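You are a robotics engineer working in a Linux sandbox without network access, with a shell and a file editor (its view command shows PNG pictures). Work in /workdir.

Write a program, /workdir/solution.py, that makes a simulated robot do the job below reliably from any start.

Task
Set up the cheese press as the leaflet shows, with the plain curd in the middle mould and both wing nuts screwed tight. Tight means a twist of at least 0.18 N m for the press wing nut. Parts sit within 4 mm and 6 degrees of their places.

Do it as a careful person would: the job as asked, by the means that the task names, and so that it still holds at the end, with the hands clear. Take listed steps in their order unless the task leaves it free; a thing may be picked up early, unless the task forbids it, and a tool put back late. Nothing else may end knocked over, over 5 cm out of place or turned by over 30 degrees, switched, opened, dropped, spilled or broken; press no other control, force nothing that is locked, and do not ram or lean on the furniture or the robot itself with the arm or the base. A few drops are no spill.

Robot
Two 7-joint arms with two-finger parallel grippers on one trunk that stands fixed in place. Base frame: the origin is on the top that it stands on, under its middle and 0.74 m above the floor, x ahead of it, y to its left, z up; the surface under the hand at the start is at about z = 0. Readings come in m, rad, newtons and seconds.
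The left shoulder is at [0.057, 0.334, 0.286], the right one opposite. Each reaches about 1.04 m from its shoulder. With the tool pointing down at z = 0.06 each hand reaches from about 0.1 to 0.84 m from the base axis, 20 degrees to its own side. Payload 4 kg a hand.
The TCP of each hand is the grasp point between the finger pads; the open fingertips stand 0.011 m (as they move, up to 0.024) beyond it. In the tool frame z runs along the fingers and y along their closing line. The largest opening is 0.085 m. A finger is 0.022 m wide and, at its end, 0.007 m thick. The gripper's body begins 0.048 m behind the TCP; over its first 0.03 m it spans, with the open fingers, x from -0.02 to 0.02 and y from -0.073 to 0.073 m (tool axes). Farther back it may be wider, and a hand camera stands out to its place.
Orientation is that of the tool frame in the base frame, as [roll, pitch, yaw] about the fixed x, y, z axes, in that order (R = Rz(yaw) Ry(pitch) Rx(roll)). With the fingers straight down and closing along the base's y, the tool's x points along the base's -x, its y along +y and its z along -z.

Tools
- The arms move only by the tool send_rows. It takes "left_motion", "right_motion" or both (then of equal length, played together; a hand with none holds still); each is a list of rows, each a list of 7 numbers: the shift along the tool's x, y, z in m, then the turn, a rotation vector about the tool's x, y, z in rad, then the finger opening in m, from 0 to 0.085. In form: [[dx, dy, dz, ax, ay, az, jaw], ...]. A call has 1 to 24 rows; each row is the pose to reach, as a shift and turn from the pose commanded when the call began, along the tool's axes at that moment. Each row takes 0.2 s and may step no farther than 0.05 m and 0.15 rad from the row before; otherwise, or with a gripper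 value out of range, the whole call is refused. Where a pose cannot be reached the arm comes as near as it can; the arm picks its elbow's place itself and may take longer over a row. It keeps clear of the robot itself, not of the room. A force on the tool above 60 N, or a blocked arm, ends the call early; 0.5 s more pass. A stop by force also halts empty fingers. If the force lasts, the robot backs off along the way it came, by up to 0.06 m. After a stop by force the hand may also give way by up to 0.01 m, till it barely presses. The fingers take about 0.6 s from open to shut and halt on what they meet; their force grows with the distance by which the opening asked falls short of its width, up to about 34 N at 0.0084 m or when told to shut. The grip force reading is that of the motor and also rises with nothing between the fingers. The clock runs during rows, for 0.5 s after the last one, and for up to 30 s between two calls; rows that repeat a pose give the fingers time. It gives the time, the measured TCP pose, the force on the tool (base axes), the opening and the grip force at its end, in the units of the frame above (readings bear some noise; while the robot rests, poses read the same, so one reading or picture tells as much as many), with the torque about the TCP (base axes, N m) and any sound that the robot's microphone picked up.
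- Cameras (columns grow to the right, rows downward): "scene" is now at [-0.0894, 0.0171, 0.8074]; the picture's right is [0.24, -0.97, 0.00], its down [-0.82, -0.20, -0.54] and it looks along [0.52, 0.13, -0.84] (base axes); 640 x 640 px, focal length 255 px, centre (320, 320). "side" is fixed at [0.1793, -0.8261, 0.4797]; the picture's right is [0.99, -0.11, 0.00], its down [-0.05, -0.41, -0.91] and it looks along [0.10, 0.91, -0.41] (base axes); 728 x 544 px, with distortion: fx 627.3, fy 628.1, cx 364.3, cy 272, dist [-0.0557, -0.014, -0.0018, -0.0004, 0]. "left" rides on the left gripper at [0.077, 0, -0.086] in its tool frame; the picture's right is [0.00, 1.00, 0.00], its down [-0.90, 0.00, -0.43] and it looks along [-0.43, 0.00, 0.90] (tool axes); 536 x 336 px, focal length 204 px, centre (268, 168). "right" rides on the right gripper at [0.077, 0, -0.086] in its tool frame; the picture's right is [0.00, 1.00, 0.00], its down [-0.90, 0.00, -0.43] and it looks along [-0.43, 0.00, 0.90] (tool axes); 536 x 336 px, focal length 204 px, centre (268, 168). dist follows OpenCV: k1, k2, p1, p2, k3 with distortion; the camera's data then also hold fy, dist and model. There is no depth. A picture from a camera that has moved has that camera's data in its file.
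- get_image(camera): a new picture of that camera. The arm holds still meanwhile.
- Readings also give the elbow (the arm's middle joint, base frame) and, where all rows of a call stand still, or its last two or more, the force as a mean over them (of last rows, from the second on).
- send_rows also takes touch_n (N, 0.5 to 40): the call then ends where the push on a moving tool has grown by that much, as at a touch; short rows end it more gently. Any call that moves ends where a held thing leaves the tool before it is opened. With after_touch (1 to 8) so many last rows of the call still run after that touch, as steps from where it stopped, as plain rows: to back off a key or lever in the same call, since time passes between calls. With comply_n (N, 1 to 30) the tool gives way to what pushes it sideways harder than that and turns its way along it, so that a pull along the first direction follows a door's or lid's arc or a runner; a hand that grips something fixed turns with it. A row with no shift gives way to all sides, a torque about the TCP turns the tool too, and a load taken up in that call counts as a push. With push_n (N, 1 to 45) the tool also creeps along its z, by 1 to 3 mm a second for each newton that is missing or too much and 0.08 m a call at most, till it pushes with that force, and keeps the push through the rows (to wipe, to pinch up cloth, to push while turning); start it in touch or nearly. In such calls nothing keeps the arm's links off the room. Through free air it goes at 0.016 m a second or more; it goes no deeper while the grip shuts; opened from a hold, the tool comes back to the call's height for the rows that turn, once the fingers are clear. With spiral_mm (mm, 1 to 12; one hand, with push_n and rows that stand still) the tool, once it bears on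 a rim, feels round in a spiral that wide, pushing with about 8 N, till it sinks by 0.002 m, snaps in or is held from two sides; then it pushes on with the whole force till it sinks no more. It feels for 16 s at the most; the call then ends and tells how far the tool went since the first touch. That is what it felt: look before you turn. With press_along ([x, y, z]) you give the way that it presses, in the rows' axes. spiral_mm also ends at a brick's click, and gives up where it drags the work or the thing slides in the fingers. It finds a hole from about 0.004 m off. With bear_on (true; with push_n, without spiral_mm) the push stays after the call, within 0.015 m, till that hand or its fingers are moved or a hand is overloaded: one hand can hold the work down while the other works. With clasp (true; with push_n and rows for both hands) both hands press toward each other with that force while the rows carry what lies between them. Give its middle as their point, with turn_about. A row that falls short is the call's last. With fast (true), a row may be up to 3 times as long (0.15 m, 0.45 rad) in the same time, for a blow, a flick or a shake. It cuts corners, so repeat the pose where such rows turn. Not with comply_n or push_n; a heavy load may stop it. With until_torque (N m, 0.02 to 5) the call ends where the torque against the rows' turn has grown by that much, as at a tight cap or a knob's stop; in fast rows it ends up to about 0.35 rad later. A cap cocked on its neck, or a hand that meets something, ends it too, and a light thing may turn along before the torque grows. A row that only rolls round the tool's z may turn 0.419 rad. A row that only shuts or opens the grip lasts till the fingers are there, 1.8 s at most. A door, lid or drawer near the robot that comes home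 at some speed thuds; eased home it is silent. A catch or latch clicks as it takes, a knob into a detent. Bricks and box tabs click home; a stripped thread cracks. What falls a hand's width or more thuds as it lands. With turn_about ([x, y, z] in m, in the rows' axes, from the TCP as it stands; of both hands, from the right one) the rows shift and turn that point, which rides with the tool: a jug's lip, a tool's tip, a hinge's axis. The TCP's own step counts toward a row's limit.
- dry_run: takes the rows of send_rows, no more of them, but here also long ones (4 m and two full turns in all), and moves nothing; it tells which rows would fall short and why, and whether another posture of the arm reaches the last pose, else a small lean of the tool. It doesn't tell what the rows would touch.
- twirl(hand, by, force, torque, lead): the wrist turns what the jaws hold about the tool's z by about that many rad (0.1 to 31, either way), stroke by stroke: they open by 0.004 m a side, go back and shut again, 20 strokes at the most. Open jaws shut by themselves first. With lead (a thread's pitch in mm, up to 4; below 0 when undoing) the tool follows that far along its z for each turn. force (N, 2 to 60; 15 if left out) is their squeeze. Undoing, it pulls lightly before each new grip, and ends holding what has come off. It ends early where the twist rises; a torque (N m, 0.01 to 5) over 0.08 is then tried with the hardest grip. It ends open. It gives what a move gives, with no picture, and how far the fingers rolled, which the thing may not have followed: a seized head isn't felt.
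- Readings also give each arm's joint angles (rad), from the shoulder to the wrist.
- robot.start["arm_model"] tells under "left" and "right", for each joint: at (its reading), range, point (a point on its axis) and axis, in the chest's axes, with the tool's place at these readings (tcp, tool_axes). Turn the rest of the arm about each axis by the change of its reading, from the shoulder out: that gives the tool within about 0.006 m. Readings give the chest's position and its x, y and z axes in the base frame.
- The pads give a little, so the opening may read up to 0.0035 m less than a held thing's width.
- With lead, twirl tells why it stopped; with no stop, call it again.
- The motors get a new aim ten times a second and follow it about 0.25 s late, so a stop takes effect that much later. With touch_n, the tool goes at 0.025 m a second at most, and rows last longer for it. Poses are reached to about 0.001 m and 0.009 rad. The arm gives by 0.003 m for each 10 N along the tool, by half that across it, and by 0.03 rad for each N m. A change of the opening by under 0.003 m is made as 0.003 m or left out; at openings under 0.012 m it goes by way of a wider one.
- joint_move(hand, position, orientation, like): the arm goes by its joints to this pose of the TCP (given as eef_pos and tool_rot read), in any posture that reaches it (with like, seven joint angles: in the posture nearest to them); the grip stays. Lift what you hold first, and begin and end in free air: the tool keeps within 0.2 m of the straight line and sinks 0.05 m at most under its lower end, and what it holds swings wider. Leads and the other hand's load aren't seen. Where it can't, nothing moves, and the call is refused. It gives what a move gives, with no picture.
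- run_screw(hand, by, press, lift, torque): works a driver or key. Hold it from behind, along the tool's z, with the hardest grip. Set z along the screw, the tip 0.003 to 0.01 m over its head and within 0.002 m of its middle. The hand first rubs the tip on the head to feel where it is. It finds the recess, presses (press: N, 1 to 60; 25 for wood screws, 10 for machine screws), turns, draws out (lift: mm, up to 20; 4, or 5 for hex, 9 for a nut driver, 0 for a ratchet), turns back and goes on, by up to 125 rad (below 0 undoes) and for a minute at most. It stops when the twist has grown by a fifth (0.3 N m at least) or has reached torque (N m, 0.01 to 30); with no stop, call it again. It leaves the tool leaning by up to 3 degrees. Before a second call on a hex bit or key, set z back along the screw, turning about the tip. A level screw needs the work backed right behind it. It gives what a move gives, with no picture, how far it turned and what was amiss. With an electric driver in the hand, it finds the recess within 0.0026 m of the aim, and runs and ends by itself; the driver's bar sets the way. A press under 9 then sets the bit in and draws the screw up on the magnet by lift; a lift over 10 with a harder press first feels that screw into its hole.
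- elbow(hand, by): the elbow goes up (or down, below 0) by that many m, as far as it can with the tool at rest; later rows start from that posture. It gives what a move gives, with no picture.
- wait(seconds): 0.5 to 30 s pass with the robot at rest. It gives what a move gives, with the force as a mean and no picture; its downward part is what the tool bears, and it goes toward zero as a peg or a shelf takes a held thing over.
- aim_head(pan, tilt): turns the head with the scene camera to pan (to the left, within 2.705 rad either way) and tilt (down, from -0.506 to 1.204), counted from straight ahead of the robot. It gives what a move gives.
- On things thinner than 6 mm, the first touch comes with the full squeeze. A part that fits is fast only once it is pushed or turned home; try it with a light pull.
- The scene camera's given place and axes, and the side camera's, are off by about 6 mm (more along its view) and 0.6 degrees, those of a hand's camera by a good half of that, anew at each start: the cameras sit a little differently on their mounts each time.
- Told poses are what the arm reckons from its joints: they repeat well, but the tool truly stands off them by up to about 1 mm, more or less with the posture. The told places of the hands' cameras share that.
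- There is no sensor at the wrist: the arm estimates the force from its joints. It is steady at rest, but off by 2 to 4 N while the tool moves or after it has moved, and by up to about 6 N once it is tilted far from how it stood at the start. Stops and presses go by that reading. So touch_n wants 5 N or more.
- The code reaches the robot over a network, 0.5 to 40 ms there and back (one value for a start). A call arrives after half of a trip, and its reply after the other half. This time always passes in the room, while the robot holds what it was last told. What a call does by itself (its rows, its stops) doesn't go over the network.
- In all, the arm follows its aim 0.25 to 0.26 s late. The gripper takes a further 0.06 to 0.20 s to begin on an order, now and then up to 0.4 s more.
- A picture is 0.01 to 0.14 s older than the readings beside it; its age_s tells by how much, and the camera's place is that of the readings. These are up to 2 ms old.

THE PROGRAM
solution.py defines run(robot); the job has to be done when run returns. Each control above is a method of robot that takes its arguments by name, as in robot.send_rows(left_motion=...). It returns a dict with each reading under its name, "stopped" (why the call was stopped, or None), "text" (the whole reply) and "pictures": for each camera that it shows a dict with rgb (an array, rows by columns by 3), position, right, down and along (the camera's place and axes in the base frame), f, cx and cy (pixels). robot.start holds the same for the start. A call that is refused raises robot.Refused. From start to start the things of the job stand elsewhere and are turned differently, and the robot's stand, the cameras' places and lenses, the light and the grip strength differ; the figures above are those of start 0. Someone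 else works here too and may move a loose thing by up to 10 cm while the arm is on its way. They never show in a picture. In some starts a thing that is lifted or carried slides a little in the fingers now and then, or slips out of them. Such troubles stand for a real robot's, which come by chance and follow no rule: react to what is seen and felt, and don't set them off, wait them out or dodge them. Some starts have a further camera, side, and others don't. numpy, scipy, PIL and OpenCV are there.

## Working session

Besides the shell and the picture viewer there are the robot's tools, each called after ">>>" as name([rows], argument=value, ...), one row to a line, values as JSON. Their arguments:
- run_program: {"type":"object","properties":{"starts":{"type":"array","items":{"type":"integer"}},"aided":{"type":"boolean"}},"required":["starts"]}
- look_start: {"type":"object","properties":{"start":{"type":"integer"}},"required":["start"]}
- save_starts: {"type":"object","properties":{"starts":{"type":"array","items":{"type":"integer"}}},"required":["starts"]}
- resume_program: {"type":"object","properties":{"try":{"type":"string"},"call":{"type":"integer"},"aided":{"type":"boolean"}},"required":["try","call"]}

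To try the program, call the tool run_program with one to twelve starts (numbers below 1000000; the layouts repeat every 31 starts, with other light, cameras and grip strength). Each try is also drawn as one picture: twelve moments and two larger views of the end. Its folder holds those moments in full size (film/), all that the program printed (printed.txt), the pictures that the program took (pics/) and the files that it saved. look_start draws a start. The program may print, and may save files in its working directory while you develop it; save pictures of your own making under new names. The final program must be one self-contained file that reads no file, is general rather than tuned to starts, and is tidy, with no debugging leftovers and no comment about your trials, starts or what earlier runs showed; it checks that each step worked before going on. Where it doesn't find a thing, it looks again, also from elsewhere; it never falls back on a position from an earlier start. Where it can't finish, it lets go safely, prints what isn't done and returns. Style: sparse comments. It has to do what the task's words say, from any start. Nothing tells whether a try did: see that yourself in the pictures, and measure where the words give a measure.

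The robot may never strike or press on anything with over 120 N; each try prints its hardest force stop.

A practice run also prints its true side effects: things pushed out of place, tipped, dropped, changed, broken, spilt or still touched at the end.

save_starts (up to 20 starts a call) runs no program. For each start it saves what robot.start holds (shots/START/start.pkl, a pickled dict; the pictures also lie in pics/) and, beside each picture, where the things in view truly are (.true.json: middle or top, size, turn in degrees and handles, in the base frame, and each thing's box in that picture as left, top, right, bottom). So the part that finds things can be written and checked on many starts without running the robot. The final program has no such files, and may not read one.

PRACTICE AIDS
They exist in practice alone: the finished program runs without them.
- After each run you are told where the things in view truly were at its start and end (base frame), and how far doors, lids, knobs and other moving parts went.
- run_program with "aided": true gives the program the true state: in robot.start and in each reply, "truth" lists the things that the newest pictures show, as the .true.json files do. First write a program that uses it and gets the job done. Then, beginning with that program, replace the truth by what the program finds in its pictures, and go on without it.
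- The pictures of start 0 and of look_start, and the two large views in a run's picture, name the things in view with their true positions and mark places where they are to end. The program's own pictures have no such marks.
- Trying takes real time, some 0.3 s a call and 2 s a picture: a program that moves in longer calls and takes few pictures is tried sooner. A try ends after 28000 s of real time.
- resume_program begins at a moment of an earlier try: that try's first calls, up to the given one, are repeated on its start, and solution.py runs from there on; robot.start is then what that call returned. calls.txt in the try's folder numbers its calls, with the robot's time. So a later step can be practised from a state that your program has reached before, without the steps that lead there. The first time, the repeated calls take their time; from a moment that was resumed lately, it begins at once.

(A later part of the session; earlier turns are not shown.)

```bash
cd /workdir; sed -n 1,420p dev/p6_job.py
```

```text
# ---------------------------------------------------------------- the job

CRUISE, STEEP = 0.235, 37 * DEG
LOOKOUTS = [(0.46, 0.36, 15), (0.46, 0.11, 15), (0.26, 0.08, 30), (0.28, 0.30, 30)]
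MORE_LOOKOUTS = [(0.17, 0.12, 35), (0.36, 0.2, 20), (0.5, 0.25, 10), (0.4, 0.5, 20), (0.24, 0.52, 30), (0.38, -0.03, 20)]
SPINS = np.arange(24) * 15 * DEG
NUT_SEAT, PITCH, NARROW = 151.5, 1.5 * MM, 0.004

# The leaflet's steps: the part, the number of the earlier part that carries it (0 is the foot), and in that one's frame
# the place along it, the height of the seat and the height at which the two begin to engage (mm).
STEPS = ([(PAN, 0, 0, FOOT_TOP, ROD_TOP), (PLATE, 1, 0, 4, 11)]
         + [(MOULD, 2, x, 12, 16) for x in (BOSS_X, 0, -BOSS_X)]
         + [(CHILLI, 3, 0, 4, 43), (PLAIN, 4, 0, 4, 43), (HERB, 5, 0, 4, 43)]
         + [(FOLLOWER, mould, 0, 30, 43) for mould in (3, 4, 5)]
         + [(kind, 0, x, z, ROD_TOP) for kind, z in ((WOOD_BAR, 101.5), (SPRING, 115.5), (RED_BAR, 139.5), (WASHER, 147.5), (NUT, NUT_SEAT))
            for x in ((0,) if kind.long else (ROD_X, -ROD_X))])


def grasp(kind, hold, spin, width=None):
    """The tool's pose in the frame of the part."""
    lean, height, aside = hold
    R = down(spin, lean * DEG)
    tips = Z * (height + 11 * abs(np.sin(lean * DEG))) * MM - turn(spin * Z) @ X * aside * MM
    return Pose(tips - tip((width or HOLDS[kind][0]) * MM) * R[:, 2], R)


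def opening(width):
    return min(OPEN, width + (0.006 if width < 0.018 else 0.014))


def spins(kind):
    return SPINS if kind.round else (0, np.pi)


def upright_tool(place, tips, yaw, jaw):
    return Pose(np.r_[place[:2], tips + tip(jaw)], down(yaw))


def aloft(tool, height=CRUISE):
    """The pose over the tool; a great lean is cut to one that the wrist allows on any heading."""
    lean = np.pi - tool.tilt
    if lean > STEEP:
        tool = tool.turned(turn_of(turn_onto(tool.R[:, 2], -Z)) * (1 - 20 * DEG / lean))
    return tool + Z * max(0, height - tool.p[2])


def arc(level, tool, kind, angles):
    """The tool's poses as it raises a long part by one end, so many degrees from the level pose, while the other end stays."""
    way = np.sign(level.inv(tool.p)[0]) * level.R[:, 0]
    return [tool.turned(np.cross(way, Z) * a * DEG, level.p - way * kind.shape.size[0] / 2) for a in angles]


def right_way_up(thing):
    if thing.kind.two_way and thing.pose.R[2, 2] < 0:
        thing.pose = thing.pose * Pose(Z * thing.kind.height, turn(np.pi * X))
    return thing


class Seat:
    """Where a part belongs: on a base thing, at x and z (mm) in its frame; it begins to engage at the height mouth."""

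    def __init__(self, kind, base, x, z, mouth):
        self.kind, self.base, self.offset, self.depth = kind, base, np.array([x, 0, z]) * MM, (mouth - z) * MM
        self.on_rod = base.kind is FOOT

    def pose(self, base=None):
        base = base or self.base.pose
        return Pose(base(self.offset), turn(base.yaw * Z))


class Job:
    def __init__(self, robot):
        self.arms = [Arm(robot, 'left'), Arm(robot, 'right')]
        self.loose, self.fitted, self.failed, self.turners = [], [], [], []
        self.room = self.foot = self.lost = self.upset = None
        self.regrips = self.searches = 0

    # ------------------------------------------------------------ getting about

    def clearance(self, points, but=()):
        return min(0.03, self.room.distance(points), *(t.distance(points) for t in self.loose + self.fitted if t not in but))

    def screens(self, thing):
        return [(t.shape, t.pose) for t in self.loose + self.fitted
                if t is not thing and t.distance(thing.pose(thing.shape.corners)) < 0.029]

    def single_out(self, thing, view):
        return view.apart_from(t for t in self.loose + self.fitted if t is not thing and t.kind not in SMALL_STEEL)

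    def outline(self, arm, tool, jaw=None):
        points = gripper_points(round(max(arm.width, jaw or 0), 2))
        if arm.held:
            points = np.vstack([points] + [arm.grip(part[0]) for part in arm.held.shape.fixed])
        return tool(points)

    def make_way(self, arm):
        for other in self.arms:
            if other.wound_up and not other.held or other is not arm and np.linalg.norm(other.tool.p - other.home.p) > 0.05:
                self.park(other)

    def travel(self, arm, target, jaw=None):
        self.make_way(arm)
        self.cross(arm, target, jaw)

    def park(self, arm):
        if arm.wound_up:
            with contextlib.suppress(Trouble):
                arm.rise(max(0.01, 0.3 - arm.tool.p[2]))
            if arm.tool.p[2] > 0.24:
                arm.unwind(arm.home)
        self.cross(arm, arm.home, None if arm.held else OPEN)
        if arm.wound_up:
            arm.unwind(arm.home)

    def cross(self, arm, target, jaw):
        if np.linalg.norm(arm.aim.R - target.R) > 0.3:
            for tool in (arm.aim, target):
                if np.pi - tool.tilt > STEEP:
                    self.hop(arm, self.lowest_over(aloft(tool, 0.12), self.outline(arm, Pose(), jaw), 0.01, [arm.held]), jaw)
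        self.hop(arm, target, jaw)

    def hop(self, arm, target, jaw):
        """Up, across and down, no higher than the things on the way call for."""
        start, points = arm.aim, self.outline(arm, Pose(), jaw)
        shares = np.linspace(0, 1, 8 + int(np.linalg.norm(target.p - start.p) / 0.015))
        for floor in np.arange(0.062, 0.21, 0.012) if self.room else [0.2]:
            a, b = (p + Z * max(0, floor - p(points)[:, 2].min()) for p in (start, target))
            laps = arm.laps(a, b, arm.joints[6]) if len(shares) > 14 or np.linalg.norm(a.R - b.R) > 0.5 else 0
            gaps = [self.clearance(p(points), [arm.held]) for p in between(a, b, shares, laps)] if self.room else [0]
            if min(gaps) > max(0.005, min(0.014, gaps[0] - 0.002, gaps[-1] - 0.002)):
                break
        if a.p[2] > start.p[2] + 0.002:
            arm.rise(a.p[2] - start.p[2])
        arm.go(b, jaw, laps=laps)
        if b.p[2] > target.p[2] + 0.002:
            if self.lowest_over(target, points, 2 * MM, [arm.held]) is target:
                arm.go(target)
            elif arm.blocked(target):
                raise Trouble(f'the {arm.name} hand met something on its way down')

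    def lowest_over(self, tool, points, gap, but=()):
        """The tool pose, or as near to it as the points (tool frame) can come from above and keep the gap to all things."""
        things = [t for t in self.loose + self.fitted if t not in but]
        for z in np.arange(0.2 - tool(points)[:, 2].min(), -0.008, -0.008).clip(0):
            if any(t.distance(tool(points) + Z * z) < gap for t in things):
                return tool + Z * (z + 0.008)
        return tool

    # ------------------------------------------------------------ looking round

    def look_from(self, arm, lookouts):
        views = []
        for x, y, lean in lookouts:
            R = down(0, lean * DEG)
            self.travel(arm, Pose(np.array([x, y * arm.side, 0.345]) - R @ CAMERA.p, R), OPEN)
            views.append(arm.look())
        return views

    def look_closely(self, arm, tool, top, end_above=True):
        """Pictures from above the tool pose and from beside that place."""
        above = tool + Z * (max(0.068, top + 0.03) - tool(pad(OPEN, 1).corners)[:, 2].min())
        ahead, left, hand = unit(-tool.R[:, 0] * (1, 1, 0)), unit(tool.R[:, 1] * (1, 1, 0)), gripper_points(OPEN)
        aside = max((above + 0.02 * Z + a * ahead + b * left for a in (0.045, 0, -0.03) for b in (0.045, -0.045)),
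                    key=lambda p: min(self.clearance(p(hand)), 0.012) + min(arm.ease(p), 0.2) / 10)
        views = []
        for pose in (aside, above) if end_above else (above, aside):
            with contextlib.suppress(Short) if pose is aside else contextlib.nullcontext():
                self.travel(arm, self.lowest_over(pose, hand, 5 * MM), OPEN)
            views.append(arm.look())
        return views

    def begin(self):
        for arm in self.arms:
            x, y, z = arm.tool.p
            arm.go(Pose((min(x, 0.4), y, max(z, 0.34)), arm.tool.R), OPEN)
        for arm in self.arms:
            arm.unwind(arm.home)
        views = []
        for arm in self.arms:
            own = []
            for lookouts in (LOOKOUTS, MORE_LOOKOUTS):
                own += self.look_from(arm, lookouts)
                arm.white = board_white(own)
                for view in own:
                    view.set_white(arm.white)
                found = detect([FOOT], own, [], Room(own), 1.4)
                if found:
                    break
            else:
                raise Trouble('the foot of the press is not in sight')
            foot = found[0].pose
            for back, yaw in ((0.05, 90), (0.09, 180)):
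                self.travel(arm, Pose((foot.p[0] - back, foot.p[1], CRUISE), down(arm.side * yaw * DEG)), OPEN)
                own.append(arm.look())
            arm.mount = calibrate(own, foot)
            note(arm.name, 'mount', (arm.mount.p - CAMERA.p) / MM, turn_of(arm.mount.R @ CAMERA.R.T) / DEG, 'white', arm.white)  #D
            for view in own:
                view.set_mount(arm.mount)
            views += own
        self.room = Room(views)
        self.foot = locate([FOOT], foot.p, foot.yaw, views, self.room, 15)
        level = Pose(np.r_[self.foot.pose.p[:2], BOARD_TOP], turn(self.foot.pose.yaw % np.pi * Z))
        self.foot.pose = fit(FOOT.shape, level, views, (1, 1, 0.01), (0.001, 0.001, 1))
        self.fitted, self.room.foot = [self.foot], self.foot
        self.take_stock(views)
        checkpoint(self)  #D

    def take_stock(self, views):
        kinds = [t.kind for t in self.loose + self.fitted]
        wanted = [kind for kind in KINDS for _ in range(kind.count - kinds.count(kind))]
        if set(wanted) & set(SMALL_STEEL):
            wanted += self.alike(NUT)
        self.loose += [right_way_up(t) for t in detect(wanted, views, self.loose + self.fitted, self.room)]
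        note('stock', [(t.kind.name[:7], *(t.middle / MM).round().astype(int).tolist(), round(t.pose.tilt / DEG), round(float(t.score), 2)) for t in self.loose])  #D
        snap('survey', views, [(t.shape, t.pose) for t in self.loose])  #D

    def find_foot(self, views):
        """Measures the foot anew; if it has been moved, what is fitted has moved with it."""
        old, screens = self.foot.pose, [(t.shape, t.pose) for t in self.fitted[1:]]
        for reach, step, turns in ((15, 1.5, np.arange(-8, 8.1, 0.8)), (90, 2, np.arange(-36, 37))):
            new = search(FOOT.shape, [old.turned(a * DEG * Z) for a in turns], views, lattice(reach, step), 1, screens)[0][1]
            new = fit(FOOT.shape, new, views, (1, 1, 0.01), (0.001, 0.001, 1), screens=screens)
            a, b = (scores(FOOT.shape, pose, views, lattice(1.4, 0.7), 0, screens, most=300).max() for pose in (old, new))
            if max(a, b) > 0.5:
                break
        note('  foot %.2f %.2f' % (a, b), (new.p - old.p) / MM, '%.2f' % (wrap(new.yaw - old.yaw) / DEG))  #D
        snap('foot', views, [(FOOT.shape, new)])  #D
        if b > a + 0.08:
            for thing in self.fitted:
                thing.pose = new * old.inv * thing.pose

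    def lose(self, arm, thing):
        self.loose.remove(thing)
        self.lost, self.upset = thing, arm

    def review(self, arm):
        """After a mishap: sees whether the press has moved, and looks for a part that is lost."""
        x, y, _ = self.foot.pose.p
        views = self.look_from(arm, [(x - 0.06, (y + aside) * arm.side, 15) for aside in (0.07, -0.07)])
        self.find_foot(views)
        lost, self.lost, self.upset = self.lost, None, None
        if lost:
            self.seek(lost, views)
        if WOOD_BAR not in [t.kind for t in self.fitted]:
            for mould in [t for t in self.fitted if t.kind is MOULD and t.drags < 3]:
                self.mend(arm, mould, views)

    def overlook(self, thing):
        """The arm and the tool pose for a close look at the part; near the press, with the camera on the open side."""
        tools = [upright_tool(thing.middle, np.clip(thing.middle[2] + 0.03, 0.068, 0.2), yaw, OPEN) for yaw in SPINS]
        if self.foot.distance(thing.middle * (1, 1, 0) + Z * 0.02 + Cylinder.ring(8) * 0.04) < 0.029:
            tools = [tool + Z * (0.2 - tool.p[2]) for tool in tools if tool.R[:, 0] @ self.outward(thing.middle) > 0.8]
        return self.easiest(tools, OPEN)

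    def seek(self, lost, views):
        """Looks from close by round the place where a part was last or may be; returns whether it is found."""
        kind, others, close = lost.kind, self.loose + self.fitted, []
        with contextlib.suppress(Short):
            close = self.look_closely(*self.overlook(lost), min(0.17, lost.middle[2]))
        lost.score = judge(kind, lost.pose, close, self.screens(lost))
        found = retrace(lost, close + views, others, self.room) + detect(self.alike(kind), close + views, others, self.room)
        found = [t for t in found if t.kind is kind] or found or ([lost] if lost.score > 0.3 else [])
        note('  retraced', [(t.kind.name, t.middle / MM, round(t.pose.tilt / DEG), round(t.pose.yaw / DEG), round(float(t.score), 2)) for t in found])  #D
        snap('retrace', close + views[:2], [(t.shape, t.pose) for t in [lost] + found])  #D
        if found:
            thing = right_way_up(max(found, key=lambda t: t.score - np.linalg.norm(t.middle - lost.middle)))
            thing.misses, thing.drags = lost.misses, lost.drags
            self.loose.append(thing)
        return bool(found)

    def mend(self, arm, mould, views):
        """Puts a mould right if it has been knocked off its boss."""
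        home, load = mould.seat.pose(), [t for t in self.fitted[1:] if mould in (t, t.seat.base)]
        shifts = np.vstack([lattice(20, 1.25) + Z * z * MM for z in (0, 2, 4)])
        merits = scores(MOULD.shape, home, views, shifts, 0, [(t.shape, t.pose) for t in self.fitted[:3]], most=200)
        on_boss = merits[np.linalg.norm(shifts[:, :2], axis=1) < 3.3 * MM].max()
        note('  mould', shifts[merits.argmax()] / MM, '%.2f %.2f' % (merits.max(), on_boss))  #D
        if on_boss < 0.3 and merits.max() < 0.45 and load == [mould]:
            self.upset, mould.drags = arm, mould.drags + 1
            self.refit(mould)
        elif merits.max() > max(0.35, 1.08 * on_boss):
            self.upset, mould.drags = arm, mould.drags + 1
            mould.pose = fit(MOULD.shape, home + shifts[merits.argmax()], views, 1, 0.01, (2, 1.5, 1.25))
            snap('mould', views, [(MOULD.shape, mould.pose)])  #D
            self.reseat(mould, load)

    def refit(self, mould):
        """Finds an empty mould that has tipped over and sets it on its boss afresh."""
        index, self.lost = self.fitted.index(mould), Thing(MOULD, mould.pose)
        self.fitted.remove(mould)
        note('  REFIT')  #D
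        try:
            thing = self.insist(lambda: self.try_seat(mould.seat), 'a mould has tipped over', 8)
            self.loose.remove(thing)
            mould.pose = thing.pose
        finally:
            self.fitted.insert(index, mould)

    def reseat(self, mould, load):
        """Slides a mould back onto its boss, with what it holds."""
        jaw, shift = opening(0.052), (mould.seat.pose().p - mould.pose.p) * (1, 1, 0)
        arm, tool = self.easiest([mould.pose * grasp(MOULD, (0, 22, 0), spin) for spin in SPINS], jaw, load)
        self.travel(arm, tool + Z * 0.05, jaw)
        for thing in load:
            thing.pose = thing.seat.pose()
        if not arm.blocked(tool):
            arm.set_jaw(0.047)
            arm.go(arm.aim + Z * 0.004)
            arm.blocked(arm.aim + shift, 0.01)
            arm.feel(arm.aim + Z * -0.009, 0.006, 6)
            note('  reseat', shift / MM, (arm.tool.p - tool.p) / MM, arm.width)  #D
            arm.wriggle(arm.aim + Z * MM, 0.004, 1.5 * MM, 8)
            note('  reseat', (arm.tool.p - tool.p) / MM)  #D
            arm.set_jaw(jaw)
        arm.rise(0.05)

    def alike(self, kind):
        return lookalikes(kind, [step[0] for step in STEPS[len(self.fitted) - 1:]])

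    def candidates(self, kind):
        """Only a close look, or the count, tells a spring from a wing nut."""
        return [t for t in self.loose if t.kind is kind or kind in self.alike(t.kind) and (not t.inspected or self.alike(kind) == [kind])]

    def choose(self, seat):
        """The part to take next; while there is none, it looks the table over afresh and from more places."""
        kind, views = seat.kind, []
        for lookouts in (LOOKOUTS, MORE_LOOKOUTS):
            if any(t.kind is kind for t in self.loose) or views and self.candidates(kind):
                break
            views += [v for arm in self.arms for v in self.look_from(arm, lookouts)]
            self.loose = [t for t in self.loose if (t.inspected or t.kind not in SMALL_STEEL)
                          and judge(t.kind, t.pose, nearest(views, t.middle), self.screens(t)) > 0.25]
            self.take_stock(views)
        if not self.candidates(kind):
            hunches = [t.pose for t in detect(self.alike(kind) * 2, views, self.loose + self.fitted, self.room, 0.35)]
            nooks = [self.foot.pose * Pose((x, 0, 0.05)) for x in (0, 0.1, -0.1)]
            note('  hunches', [p.p / MM for p in hunches])  #D
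            self.searches += 1
            if not any(self.seek(Thing(kind, pose), views) for pose in hunches[:3] + nooks):
                raise Trouble(f'no {kind.name} is in sight')
        return min(self.candidates(kind), key=lambda t: 2 * (t.kind is not kind) + (t.pose.tilt > FALLEN) + (t.score < 0.36)
                   + np.linalg.norm(t.middle - seat.pose().p) - 1.5 * self.over_press(t.middle))

    def inspect(self, arm, thing, tool):
        """Measures the part anew from above the tool pose that will take it."""
        bottom, top = np.sort(thing.pose(thing.shape.corners)[:, 2])[[0, -1]]
        views, screens = [self.single_out(thing, v) for v in self.look_closely(arm, tool, top)], self.screens(thing)
        floor = 0 if thing.kind.long else self.room.level(thing.middle + 0.025 * Cylinder.ring(8)).min()
        heights = HEIGHTS + max(bottom, floor) - 0.008 if max(bottom, floor) > 0.024 else HEIGHTS[HEIGHTS > floor - MM]
        for reach, turns in ((10, [0]), (20, range(-21, 22, 7) if thing.kind.long else [0])):
            seen = max((right_way_up(locate(self.alike(thing.kind), thing.middle, thing.pose.yaw + a * DEG, views, self.room, reach,
                                            screens, heights)) for a in turns), key=lambda t: t.score)
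            if seen.score > (0.6 if seen.kind.long else 0.38) and ends_show(seen.kind, seen.pose, views, screens):
                break
        note('  seen', seen.kind.name, '%.2f' % seen.score, 'moved', (seen.middle - thing.middle) / MM, 'z %.1f tilt %.1f' % (seen.pose.p[2] / MM, seen.pose.tilt / DEG))  #D
        seen.pose = upturned(seen.kind, seen.pose, views, screens) or seen.pose
        if seen.pose.tilt > FALLEN and seen.kind.long: note('  UPTURNED')  #D
        self.bring_to_rest(seen, views, screens)
        snap('see ' + seen.kind.name, views, [(seen.shape, seen.pose)])  #D
        seen.pose = min((seen.pose * Pose(R=turn(s * Z)) for s in spins(seen.kind)), key=lambda p: np.linalg.norm(p.R - thing.pose.R))
        seen.inspected, seen.misses, seen.drags = True, thing.misses, thing.drags
        self.loose[self.loose.index(thing)] = seen
        self.check_there(arm, seen, views[-1], ends_show(seen.kind, seen.pose, views, screens))
        return seen

    def bring_to_rest(self, thing, views, screens):
        """Refines the pose of a part that is level or has fallen, knowing what it rests on."""
        pose, level = thing.pose, thing.pose.tilt < 2 * DEG
        if level or pose.tilt > FALLEN:
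            pose = Pose(pose.p, turn_onto(pose.R[:, 2], Z) @ pose.R) if level else pose
            gap = pose(thing.shape.corners)[:, 2].min() - np.median(self.room.level(pose(thing.shape.core)))
            rests = -(6.5 if thing.kind.long else 4) * MM < gap < (2.5 if level else 4) * MM
            thing.pose = fit(thing.shape, pose + Z * -gap * rests, views, (1, 1, 0.15 if rests else 1),
                             (0.01, 0.01, 2) if level else 1.5, screens=screens)

    def check_there(self, arm, thing, view, sure=True):
        score = sure * judge(thing.kind, thing.pose, [view], self.screens(thing))
        note('  there %.2f support %.2f' % (score, support(thing.shape, thing.pose, [view], self.screens(thing))))  #D
        if score < 0.3: snap('there ' + thing.kind.name, [view], [(thing.shape, thing.pose)])  #D
        if score < (max(0.15, 0.4 * thing.score) if thing.kind in (WASHER, *SMALL_STEEL) else max(0.22, 0.5 * thing.score)):
            if self.over_press(thing.middle, 0.06) and thing.misses < 2:
                thing.misses += 1
                self.lose(arm, thing)
            else:
                self.loose.remove(thing)
            raise Trouble(f'the {thing.kind.name} is no longer there')

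    # ------------------------------------------------------------ planning

    def strain(self, arm, tool, jaw, but=()):
        """What it costs to have the tool there: little where the arm is at ease and the hand is clear of things."""
        ease = min(arm.ease(tool), arm.ease(tool + Z * 0.07))
        if ease < 0:
            return np.inf
        points = tool(gripper_points(round(jaw, 3)))
        if points[:, 2].min() < -0.5 * MM:
            return np.inf
        room = min(self.clearance(points + Z * z, but) for z in (0, 0.015, 0.035))
        room = min(room, self.room.distance(tool(gripper_points(round(max(0, jaw - 0.007), 3)))))
        memory = sum(12 * (a is arm) * np.exp(-np.sum((tool.R - p.R) ** 2) * 4 - np.sum((tool.p - p.p) ** 2) / 0.002)
                     + 8 * (abs(tool.R[:, 1] @ p.R[:, 1]) > 0.9) * np.exp(-np.sum((tool(0.02 * Z) - p(0.02 * Z)) ** 2) / 0.0003)
                     for a, p in self.failed)
        return (12 * max(0, 0.35 - ease) + 6 * np.clip(0.3 - arm.ease(aloft(tool)), 0, 1) + max(0, 3 - room / (4 * MM)) ** 2
                + 30 * (room < 0) + 2 * np.linalg.norm(tool.p - arm.shoulder) + memory)

    def release_height(self, tool, jaw):
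        """How far above its seat a part must be let go for the fingers to stay clear."""
        points = tool(gripper_points(round(jaw, 3)))
        return next((z for z in np.arange(0, 0.04, 0.5 * MM) if all(t.distance(points + Z * z) > 1.3 * MM for t in self.fitted[1:])), 0.04)

    def seatings(self, arm, seat, held_at):
        """Cost, turn and last joint's angle for each way round that a part held like this can be seated."""
        kind, found = seat.kind, []
        for spin in SPINS if kind is NUT else spins(kind):
            tool = seat.pose() * Pose(R=turn(spin * Z)) * held_at
            if not kind.long and seat.on_rod:
                tool = tool + Z * (seat.depth + 0.02)
            elif not seat.on_rod:
```

```bash
cd /workdir; sed -n 420,780p dev/p6_job.py
```

```text
            elif not seat.on_rod:
                tool = tool + Z * max(0.006, seat.depth + 0.01 - HOLDS[kind][1][0][1] * MM)
            cost, roll = self.strain(arm, tool, HOLDS[kind][0] * MM + 0.008, [arm.held]), arm.posture(tool)[6]
            found.append((cost + (kind is NUT) * 2 * abs(roll * arm.side + 2.2), spin, roll))
        return found

    def feasible(self, arm, *tools):
        """Whether the arm gets to these tool poses in turn, by way of the air above them."""
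        self.make_way(arm)
        stops = [pose for tool in tools for pose in (aloft(tool), tool, aloft(tool))]
        return arm.reaches([aloft(arm.aim)] + stops[:-1])

    def best(self, options):
        """The cheapest of the options (cost, arm, tool poses, ...); one that the arm would fall short of costs more."""
        options = sorted(options, key=lambda o: o[0])
        for cost, arm, tools, *rest in options[:14]:
            if cost < options[0][0] + 30 and cost < 60 and self.feasible(arm, *tools):
                return cost, arm, tools, *rest
        return options[0][0] + 30, *options[0][1:]

    def easiest(self, tools, jaw, but=()):
        _, arm, (tool,) = self.best([(self.strain(arm, tool, jaw, but), arm, (tool,)) for arm in self.arms for tool in tools])
        return arm, tool

    def plan(self, thing, seat):
        """Cost, arm, tool poses for taking and for seating, and turn at the seat."""
        kind, found = thing.kind, []
        for arm, (rank, hold) in itertools.product(self.arms, enumerate(HOLDS[kind][1])):
            ends = self.seatings(arm, seat, grasp(kind, hold, 0))
            for spin in spins(kind):
                tool = thing.pose * grasp(kind, hold, spin)
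                if kind is WASHER and hold[1] < 0 and abs(tool.R[:, 1] @ self.foot.pose.R[:, 0]) < 0.985:
                    continue  # the fingers would land on the rails that it lies on
                cost, roll = self.strain(arm, tool, opening(HOLDS[kind][0] * MM), [thing]), arm.posture(tool)[6]
                end_cost, end_spin = min((c + 0.2 * abs(r - roll), s) for c, s, r in ends)
                over_seat = aloft(seat.pose() * Pose(R=turn(end_spin * Z)) * grasp(kind, hold, 0))
                found.append((cost + end_cost + 0.7 * rank + 0.1 * abs(abs(roll) - 1.5), arm, (tool, over_seat), end_spin - spin))
        cost, arm, tools, spin = self.best(found)  #D
        note('  plan', arm.name, 'cost %.1f' % cost, 'lean %.0f' % (180 - tools[0].tilt / DEG), tools[0].p, arm.posture(tools[0])[[1, 3, 5, 6]])  #D
        return cost, arm, tools, spin  #D
        return self.best(found)

    def shift_grasps(self, thing):
        """Cost, arm, tool pose and width of each way to take a part only to move it, with the turn that rights it."""
        kind, pose = thing.kind, thing.pose
        fallen, floor = pose.tilt > FALLEN and not kind.long, self.room.level(thing.middle) + 0.6 * MM
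        axis = unit(np.cross(pose.R[:, 2], Z)) if FALLEN < pose.tilt < 170 * DEG else pose.R[:, 1]
        if kind is NUT and pose.tilt > 150 * DEG:
            axis = unit(pose.R[:, 0] * (1, 1, 0)) * np.copysign(1, pose.R[:, 0] @ axis)
        holds = [(WING_TIPS, axis)] if kind is NUT and fallen else [(SHIFT_HOLDS[kind], axis)] + [(WING_TIPS, pose.R[:, 0])] * (kind is NUT)
        holds = [(width * MM, np.array([x, 0, z]) * MM, line) for (width, z, places), line in holds for x in places]
        leans = np.array([0, -15, 15, -35, 35, 55][:3 if kind is NUT and fallen else 6]) * DEG
        safe = np.arctan2(kind.shape.size[1], kind.height) - 18 * DEG
        for arm, spin, lean, (width, place, line) in itertools.product(self.arms, (0, np.pi) if fallen else spins(kind), leans, holds):
            R, point = down(np.arctan2(line[1], line[0]) - np.pi / 2 + spin, lean), pose(place)
            if kind is NUT and fallen:
                point[2] += 1.5 * MM - abs(pose.R[2, 0]) * width / 2
            # A part that lies low is taken near the lower corner of the leaning fingertips.
            sine, cosine, depth = abs(np.sin(lean)), np.cos(lean), point[2] - floor
            corner = np.clip(0.011 - (depth - 4 * MM * cosine) / sine, 0, 0.006) if lean else 0
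            beyond = min(4 * MM, (depth - (0.011 - corner) * sine) / cosine)
            aside = np.sign(R[2, 0]) * corner * R[:, 0]
            if kind is NUT and aside @ pose.R[:, 2] < 0:
                continue  # the lower wing would wedge under the fingertip
            tool = Pose(point + (beyond - tip(width)) * R[:, 2] + aside, R)
            cost = self.strain(arm, tool, opening(width), [thing]) + abs(lean) + 6 * max(0, 2 - beyond / MM)
            cost += 50 * abs(place[0]) * kind.long + 2 * (line is not axis)
            turns = lean + np.array([40, 25]) * DEG if spin else np.array([68, 55, 40]) * DEG - lean
            for angle in set(turns.clip(0, pose.tilt)) if fallen else (0,):
                left = fallen * (pose.tilt - angle)
                yield cost + 3 * left + np.clip(40 * (left - safe), 0, 20 if kind is NUT else 12), arm, tool, width, axis * angle

    def free_spots(self, thing):
        """Cost and place of the spots on the board where the part could be set down, the best first."""
        spots = [p for p in self.room.spots if self.clearance(p + Z * 0.01 + Cylinder.ring(8) * 0.02, [thing]) > 0.029]
        spots = [(np.linalg.norm(p - thing.middle) + 8 * (0.03 - self.foot.distance(p + Z * 0.01 + Cylinder.ring(8) * 0.055)), p)
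                 for p in spots if np.linalg.norm(p - thing.middle) > 0.03]
        return sorted(spots, key=lambda spot: spot[0])

    def plan_shift(self, thing):
        """Cost, arm, tool poses for taking and for setting down, and width, to stand a part up or get it to a free place."""
        kind, pose, spots, found = thing.kind, thing.pose, self.free_spots(thing), [(np.inf, None, (None, None), 0)]
        yaws = np.arange(0, 2, 1 if kind.long else 0.25) * np.pi + (self.foot.pose.yaw - pose.yaw) * kind.long
        for cost, arm, tool, width, righting in sorted(self.shift_grasps(thing), key=lambda g: g[0])[:12]:
            part, ends = pose.turned(righting) if pose.tilt > FALLEN else Pose(pose.p, turn(pose.yaw * Z)), []
            for (far, spot), yaw in itertools.product(spots[:12:1 if kind.long else 3], yaws):
                end = part.turned(yaw * Z)
                end = end + (spot - end(kind.shape.middle)) * (1, 1, 0)
                low = np.vstack([end(kind.shape.corners), (end * pose.inv * tool)(pad(width, 1).corners)])[:, 2].min()
                end = end + Z * (spot[2] - low)
                if cost < 60 and self.clearance(end(np.vstack([kind.shape.corners, kind.shape.core])), [thing]) > 0.008:
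                    last = end * pose.inv * tool
                    strain = self.strain(arm, last + Z * MM, opening(width), [thing])
                    ends.append((cost + strain + 3 * far + 0.3 * np.linalg.norm(last.R - tool.R), arm, (tool, last), width))
            found += sorted(ends, key=lambda e: e[0])[:1]
        cost, arm, (tool, last), width = self.best(found)  #D
        note('  shift', 'cost %.1f' % cost, arm and (arm.name, (pose.inv(tool(tip(width) * Z)) / MM).round(), '%.0f' % (180 - tool.tilt / DEG), last.p, '%.0f' % (180 - last.tilt / DEG)))  #D
        return cost, arm, (tool, last), width  #D
        return self.best(found)

    def plan_turn_over(self, thing):
        """Cost, arm, tool poses for taking and for letting go, the arcs up and down and the pose in which the part comes to lie."""
        kind, (width, reach), found = thing.kind, END_HOLDS[thing.kind], [(np.inf, None, (None, None), [], [], None)]
        flip, jaw, body = Pose(Z * kind.height, turn(np.pi * X)), opening(width * MM), np.vstack([kind.shape.corners, kind.shape.core])
        places = [Pose(spot, turn((self.foot.pose.yaw + yaw) * Z)) for _, spot in self.free_spots(thing) for yaw in SPINS[::2]]
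        places = [(200 * (0.03 - self.clearance(p(body * (1.15, 1, 1)), [thing])), p) for p in places if self.room.level(p(body)).all()]
        for arm, spin, lean in itertools.product(self.arms, spins(kind), (55, 45, 35, -35)):
            held_at = flip * grasp(kind, (lean, 1, -np.sign(lean) * reach), spin, width)
            up = arc(thing.pose * flip, thing.pose * held_at, kind, range(0, 91, 5))
            cost = max(self.strain(arm, tool, jaw, [thing]) for tool in up[::6])
            for (crowding, place), last in itertools.product(places, (45, 60, 70)):
                if cost < 30 and crowding < 4:
                    over = arc(place, place * held_at, kind, range(90, last - 1, -5))
                    strain = self.strain(arm, over[-1], jaw, [thing])
                    strain = max(strain, self.strain(arm, over[0], jaw, [thing])) if strain < 30 else strain
                    found.append((cost + crowding + strain + last / 10, arm, (up[0], over[-1]), up, over, place))
        return self.best(found)

    def hindrance(self, thing, shift):
        """The cost of a level shift: low if it leaves room round the part and over it, high if the part would run into something."""
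        points = thing.pose(np.vstack([part[0] for part in thing.shape.fixed])) + Z * 1.5 * MM
        waist = points[np.linalg.norm(points - thing.middle, axis=1) < 0.06]
        over = thing.middle + np.vstack([Cylinder.ring(8) * r + Z * z for r in (0.015, 0.04) for z in (0.08, 0.1, 0.125)])
        gaps = [self.clearance(points + share * shift, [thing]) for share in np.linspace(0, 1, 6)]
        falls = (self.room.level(thing.middle + 1.3 * shift) > 0) != (self.room.level(thing.middle) > 0)
        if falls or min(gaps) < min(gaps[0], 0.003) - MM:
            return 99
        return sum(300 * (0.03 - self.clearance(p + shift, [thing])) for p in (waist, over)) + 60 * np.linalg.norm(shift)

    def slides(self, thing):
        """Cost, tool pose, opening and level shift for each way to drag a long part, or to push or pinch a small one."""
        kind, middle, corners, out = thing.kind, thing.middle, thing.pose(thing.shape.corners), self.outward(thing.middle)
        for way in Cylinder.ring(16) @ self.foot.pose.R.T:
            cost, length = min((self.hindrance(thing, way * length), length) for length in (0.025, 0.045, 0.07))
            heading = np.arctan2(way[1], way[0])
            if cost < 99 and kind.long:
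                for yaw in SPINS[::3]:
                    yield cost, upright_tool(middle, middle[2] + kind.height / 2, yaw, NARROW), NARROW, way * length
            if cost == 99 or kind.long:
                continue
            for pinch, spin, lean, aside in itertools.product(range(1 + (kind in SMALL_STEEL)), (0, np.pi), (0, 25, 40), (0, 0.005)):
                R = turn(lean * DEG * np.cross(Z, way if pinch else out)) @ down(heading + spin)
                across = (corners - middle) @ R[:, 1]
                jaw = round(opening(np.ptp(across)), 3) if pinch else NARROW
                hand = gripper_points(jaw) @ R.T
                lowest = hand[hand[:, 2] < hand[:, 2].min() + MM].mean(0)
                if pinch:
                    place = middle + R[:, 1] * (across.max() + across.min()) / 2 + way * (aside + lean / 8 * MM)
                else:
                    front = (hand[hand[:, 2] < lowest[2] + np.ptp(corners[:, 2])] - lowest) @ way
                    place = middle + out * aside - way * (((middle - corners) @ way).max() + front.max() + 0.003)
                floor = max(self.room.level(middle), min(BOARD_TOP, self.room.level(place + 0.018 * Cylinder.ring(12)).max()))
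                tool = Pose(np.r_[place[:2], floor + 1.2 * MM] - lowest, R)
                yield cost + 3 * pinch + lean / 10 + aside / 0.003, tool, jaw, way * length

    def plan_slide(self, thing):
        return self.best([(np.inf, None, (None, None), 0)]
                         + [(cost + max(self.strain(arm, t, jaw, [thing]) for t in (tool, tool + shift)), arm, (tool, tool + shift), jaw)
                            for cost, tool, jaw, shift in self.slides(thing) for arm in self.arms])

    # ------------------------------------------------------------ picking up

    def take(self, arm, thing, held_at, width, lift=True):
        kind, tool, jaw = thing.kind, thing.pose * held_at, opening(width)
        up, corners = thing.pose.R[:, 2] if thing.pose.tilt < FALLEN else Z, thing.pose(thing.shape.corners)
        if not arm.reaches([tool]):
            raise Trouble(f'the {kind.name} is out of reach this way')
        thing.misses += 1
        tips = (tool(pad(jaw, 1).corners) @ up).min()
        near = tool + up * ((corners @ up).max() + 0.007 - tips)
        arm.go(near + Z * max(0, arm.aim.p[2] - near.p[2] - 0.01), jaw)
        blocked = arm.blocked(near)
        self.check_there(arm, thing, arm.look())
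        flat = kind is WASHER and corners[:, 2].max() < self.room.level(thing.middle) + 0.0045
        if blocked or arm.blocked(tool + Z * -0.004 * flat, 0.008 if flat else 0.015):
            note('  touched short', (arm.tool.p - tool.p) / MM)  #D
            if (arm.tool.p - tool.p) @ up > 2.5 * MM + max(0, (corners @ up).min() - tips):
                raise Trouble(f'the fingers met something beside the {kind.name}')
            arm.rise(0.8 * MM if flat else 1.2 * MM)
        if kind in CURDS:
            taken = arm.grasp_softly(width)
        else:
            arm.set_jaw(width - (5 if kind is MOULD else 9) * MM)
            taken = abs(arm.width - width + MM) < 2.8 * MM and arm.grips()
        note('  grip %.1f' % (arm.width / MM), (arm.tool.p - tool.p) / MM, 'F', arm.squeeze, 'jaw %.1f' % (arm.jaw / MM))  #D
        if not taken:
            arm.set_jaw(max(jaw, arm.width + 0.005))
            raise Trouble(f'the fingers missed the {kind.name}')
        arm.held, arm.grip = thing, held_at.inv + (arm.tool.inv * thing.pose)(held_at.p) * (1, 0, 1)
        self.failed.pop()
        thing.misses, arm.taken_at = 0, arm.tool
        if self.over_press(thing.middle):
            self.draw_out(arm)
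        elif lift:
            arm.go(arm.aim + up * 0.025, step=0.015)

    def approach(self, arm, thing, tool):
        self.failed.append((arm, tool))
        return self.inspect(arm, thing, tool)

    def pick(self, arm, thing, held_at):
        width = HOLDS[thing.kind][0] * MM
        seen = self.approach(arm, thing, thing.pose * held_at)
        before, now = (self.strain(arm, t.pose * held_at, opening(width), [seen]) for t in (thing, seen))
        if seen.kind is not thing.kind or seen.pose.tilt > FALLEN or now > before + 4:
            self.failed.pop()
            raise Trouble(f'the {thing.kind.name} lies otherwise than it seemed')
        self.take(arm, seen, held_at, width)

    def shift(self, thing, neighbours=True):
        """Stands a fallen part up, or gets one that is hard to take to a free place."""
        kind, fallen = thing.kind, thing.pose.tilt > FALLEN
        for looked in (False, True):
            cost, arm, (tool, last), width = self.plan_shift(thing)
            slides_left = 7 if cost > 60 else thing.misses + (1 if kind.long else 4)
            awkward = cost > (28 if kind.long else 40) and thing.drags < slides_left
            if awkward and looked and self.slide(thing):
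                return None
            if awkward and not looked:
                arm, tool = self.overlook(thing)
            elif cost > 60:
                break
            elif looked:
                self.failed.append((arm, tool))
                self.travel(arm, tool + Z * 0.06, opening(width))
                self.take(arm, thing, thing.pose.inv * tool, width)
                return self.set_down(arm, last)
            thing = self.approach(arm, thing, tool)
            self.failed.pop()
            if thing.kind is not kind or (thing.pose.tilt > FALLEN) != fallen:
                return None
        thing.misses += 1
        close = [t for t in self.loose if t is not thing and t.distance(thing.pose(thing.shape.corners)) < 0.025]
        if neighbours and close and thing.score > 0.3:
            return self.shift(close[thing.misses % len(close)], False)
        self.loose.remove(thing)
        raise Trouble(f'the {thing.kind.name} is out of reach')

    def turn_over(self, thing):
        """Raises a long part that lies upside down on one end, then leans it over the other way and lets it down."""
        arm, tool = self.overlook(thing)
        thing = self.inspect(arm, thing, tool)
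        if thing.pose.tilt < FALLEN:
            return None
        cost, arm, (tool, _), up, over, place = self.plan_turn_over(thing)
        note('  turn over', 'cost %.1f' % cost, arm and (arm.name, tool.p, place.p, '%.0f' % (180 - over[-1].tilt / DEG)))  #D
        if cost > 40 or thing.pose.tilt < 172 * DEG or self.over_press(thing.middle, 0.06):
            return self.shift(thing)
        width = END_HOLDS[thing.kind][0] * MM
        self.failed.append((arm, tool))
        self.travel(arm, tool + Z * 0.06, opening(width))
        self.take(arm, thing, thing.pose.inv * tool, width, lift=False)
        if arm.follow([p + Z * MM for p in up], touch_n=20):
            raise Trouble(f'the {thing.kind.name} met something as it was raised')
        snap('raised', [arm.look()], [(thing.shape, arm.tool * arm.grip)])  #D
        self.travel(arm, over[0] + Z * 0.03)
        arm.blocked(over[0] + Z * -0.002, 0.012)
        note('  stood', (arm.tool.p - over[0].p) / MM, arm.force)  #D
        with contextlib.suppress(Short, Slip):
            arm.follow([p + Z * max(0, arm.tool.p[2] - over[0].p[2] + MM) for p in over], touch_n=20)
        note('  leaned', (arm.tool.p - over[-1].p) / MM, arm.force)  #D
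        snap('leaned', [arm.look()], [(thing.shape, arm.tool * arm.grip)])  #D
        thing.pose = place
        self.lose(arm, thing)
        self.let_go(arm)
        return arm.rise(0.04)

    def slide(self, thing):
        """Moves a part that can't be taken where it lies to where it has more room; returns whether there is a way to."""
        cost, arm, (tool, last), jaw = self.plan_slide(thing)
        if arm: note('  slide', arm.name, 'cost %.1f lean %.0f jaw %.0f' % (cost, 180 - tool.tilt / DEG, jaw / MM), tool.p / MM, (last.p - tool.p) / MM)  #D
        if cost > 56:
            return False
        kind, shift, thing.drags = thing.kind, last.p - tool.p, thing.drags + 1
        self.failed.append((arm, tool))
        self.travel(arm, tool + Z * (kind.height + 0.015), jaw)
        touched, start = arm.blocked(tool + Z * -0.016 * kind.long, 0.012), arm.tool
        with contextlib.suppress(Short):
            if kind.long and touched:
                arm.send(arm.way(arm.aim, arm.aim + shift, 0.004, 1), push_n=min(16, 5 + 3 * thing.drags))
            elif not kind.long and start.p[2] < tool.p[2] + 0.004:
                arm.set_jaw(NARROW)
                arm.go(arm.aim + Z * MM * (touched or jaw > NARROW))
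                arm.blocked(arm.aim + shift, 0.015)
        if self.room.level(thing.middle) > 2 * BOARD_TOP:
            self.lose(arm, thing)
        thing.pose = thing.pose + (arm.tool.p - start.p) * (1, 1, 0)
        note('  slid', touched, (start.p - tool.p) / MM, (arm.tool.p - start.p) / MM, arm.force, 'w %.1f' % (arm.width / MM))  #D
        arm.set_jaw(jaw)
        arm.go(arm.aim + Z * 0.003 + unit(shift) * -0.002)
        arm.rise(0.04)
        return True

    def set_down(self, arm, tool):
        thing = arm.held
        self.travel(arm, tool + Z * 0.03)
        if arm.feel(tool + Z * -0.002, 0.012, 6) and arm.tool.p[2] > tool.p[2] + 0.008:
            arm.feel(tool + Z * -0.002, 0.012, 6)
        thing.pose = arm.tool * arm.grip
        self.let_go(arm)
        if thing.pose.tilt < FALLEN:
            thing.pose.R = turn_onto(thing.pose.R[:, 2], Z) @ thing.pose.R
        arm.go(arm.aim + Z * 0.05, step=0.015)
        note('  set down', thing.middle)  #D

    def let_go(self, arm):
        arm.held = None
        arm.set_jaw(arm.width + 0.011)

    def over_press(self, point, width=0.035):
        return np.all(np.abs(self.foot.pose.inv(point)[:2]) < (0.145, width))

    def outward(self, point):
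        """The way straight off the side or the end of the press that is nearest to the point."""
        x, y, _ = self.foot.pose.inv(point)
        return self.foot.pose.R @ (np.copysign(1, x) * X if abs(x) - abs(y) > 0.1 else np.copysign(1, y) * Y)

    def draw_out(self, arm):
        """Lifts the held part clear of the rods with little force; where it is fast, it is left there."""
        bottom = (arm.tool * arm.grip)(arm.held.shape.corners)[:, 2].min()
        target = arm.aim + Z * max(0.012, self.foot.pose.p[2] + (ROD_TOP + 8) * MM - bottom)
        for _ in range(4):
            arm.feel(target, 0.025, 8)
            if arm.tool.p[2] > target.p[2] - 0.003:
                return
            if arm.held.kind is not NUT:
                arm.wriggle(arm.aim, -0.004, MM, 8)
        arm.held.pose = arm.tool * arm.grip
        self.let_go(arm)
        raise Trouble('a part is stuck on the press')

    # ------------------------------------------------------------ putting in place

    def measure_grip(self, arm, grip, views, bumped):
        """Measures how the part sits in the fingers; returns whether the last view shows that it has slid from grip."""
        kind, shape, views, pads = arm.held.kind, arm.held.shape, [v.in_hand() for v in views], grip.inv(Z * 0.014)
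        if not arm.grips():
            raise Slip(f'the {kind.name} is not in the fingers')
        kept = fit(shape, grip, views, (0.7, 0.15, 0.5), (0.2, 0.5 if kind.long else 1.5, 0.2), about=pads)
        angles = np.arange(-6, 7) * (1.5 if kind.long else 3) * DEG if kind not in CURDS else [0]
        sink, slides, a = -arm.tool.R[2], lattice(15, 1), support(shape, kept, views[-1:])
        if a > 0.35:  # left alone, a part only slides downward
            slides = slides[(bumped | (slides[:, 0] > -2.5 * MM)) & (kind.long | (np.abs(slides[:, 1]) < 3.5 * MM))]
        slid = search(shape, [grip.turned(a * Y, Z * 0.014) for a in angles], views[-1:], slides @ [sink, np.cross(Y, sink), Y])[0][1]
        slid = fit(shape, slid, views[-1:], (1.5, 0.15, 1.5), (0.2, 0.5 if kind in CURDS else 3, 0.2), about=pads)
        b = support(shape, slid, views[-1:])
        note('  in hand %.2f %.2f' % (a, b), *[np.r_[(p(pads) - grip(pads)) / MM, turn_of(p.R @ grip.R.T)[1] / DEG] for p in (kept, slid)], 'w %.1f' % (arm.width / MM))  #D
        arm.grip = slid if b > (1 if kind.long or kind in (MOULD, WASHER) else 1.15) * a + 0.04 else kept
        held_well = a > 0.45 and np.abs(arm.grip(shape.corners) - grip(shape.corners)).max() < 5 * MM and ends_show(kind, arm.grip, views)
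        if kind.long and self.regrips < 2 and not held_well:
            self.regrips += 1
            raise Trouble(f'the {kind.name} has slid in the fingers')
        return arm.grip is slid

    def sight(self, arm, seat, views):
        """The seat, as this hand's camera finds it from close by."""
        base, shape = seat.base, seat.base.shape
        if seat.on_rod:
            rods = [part for s in (1, -1) if s * seat.offset[0] >= 0 for part in rod_end(s)]
            shape = Shape(rods + (FOOT.shape.solids[:1] if seat.kind.long else []), gap=1)
        screens = [[(t.shape, t.pose) for t in self.fitted if t is not base] + [(arm.held.shape, v.tool * arm.grip)] for v in views]
```

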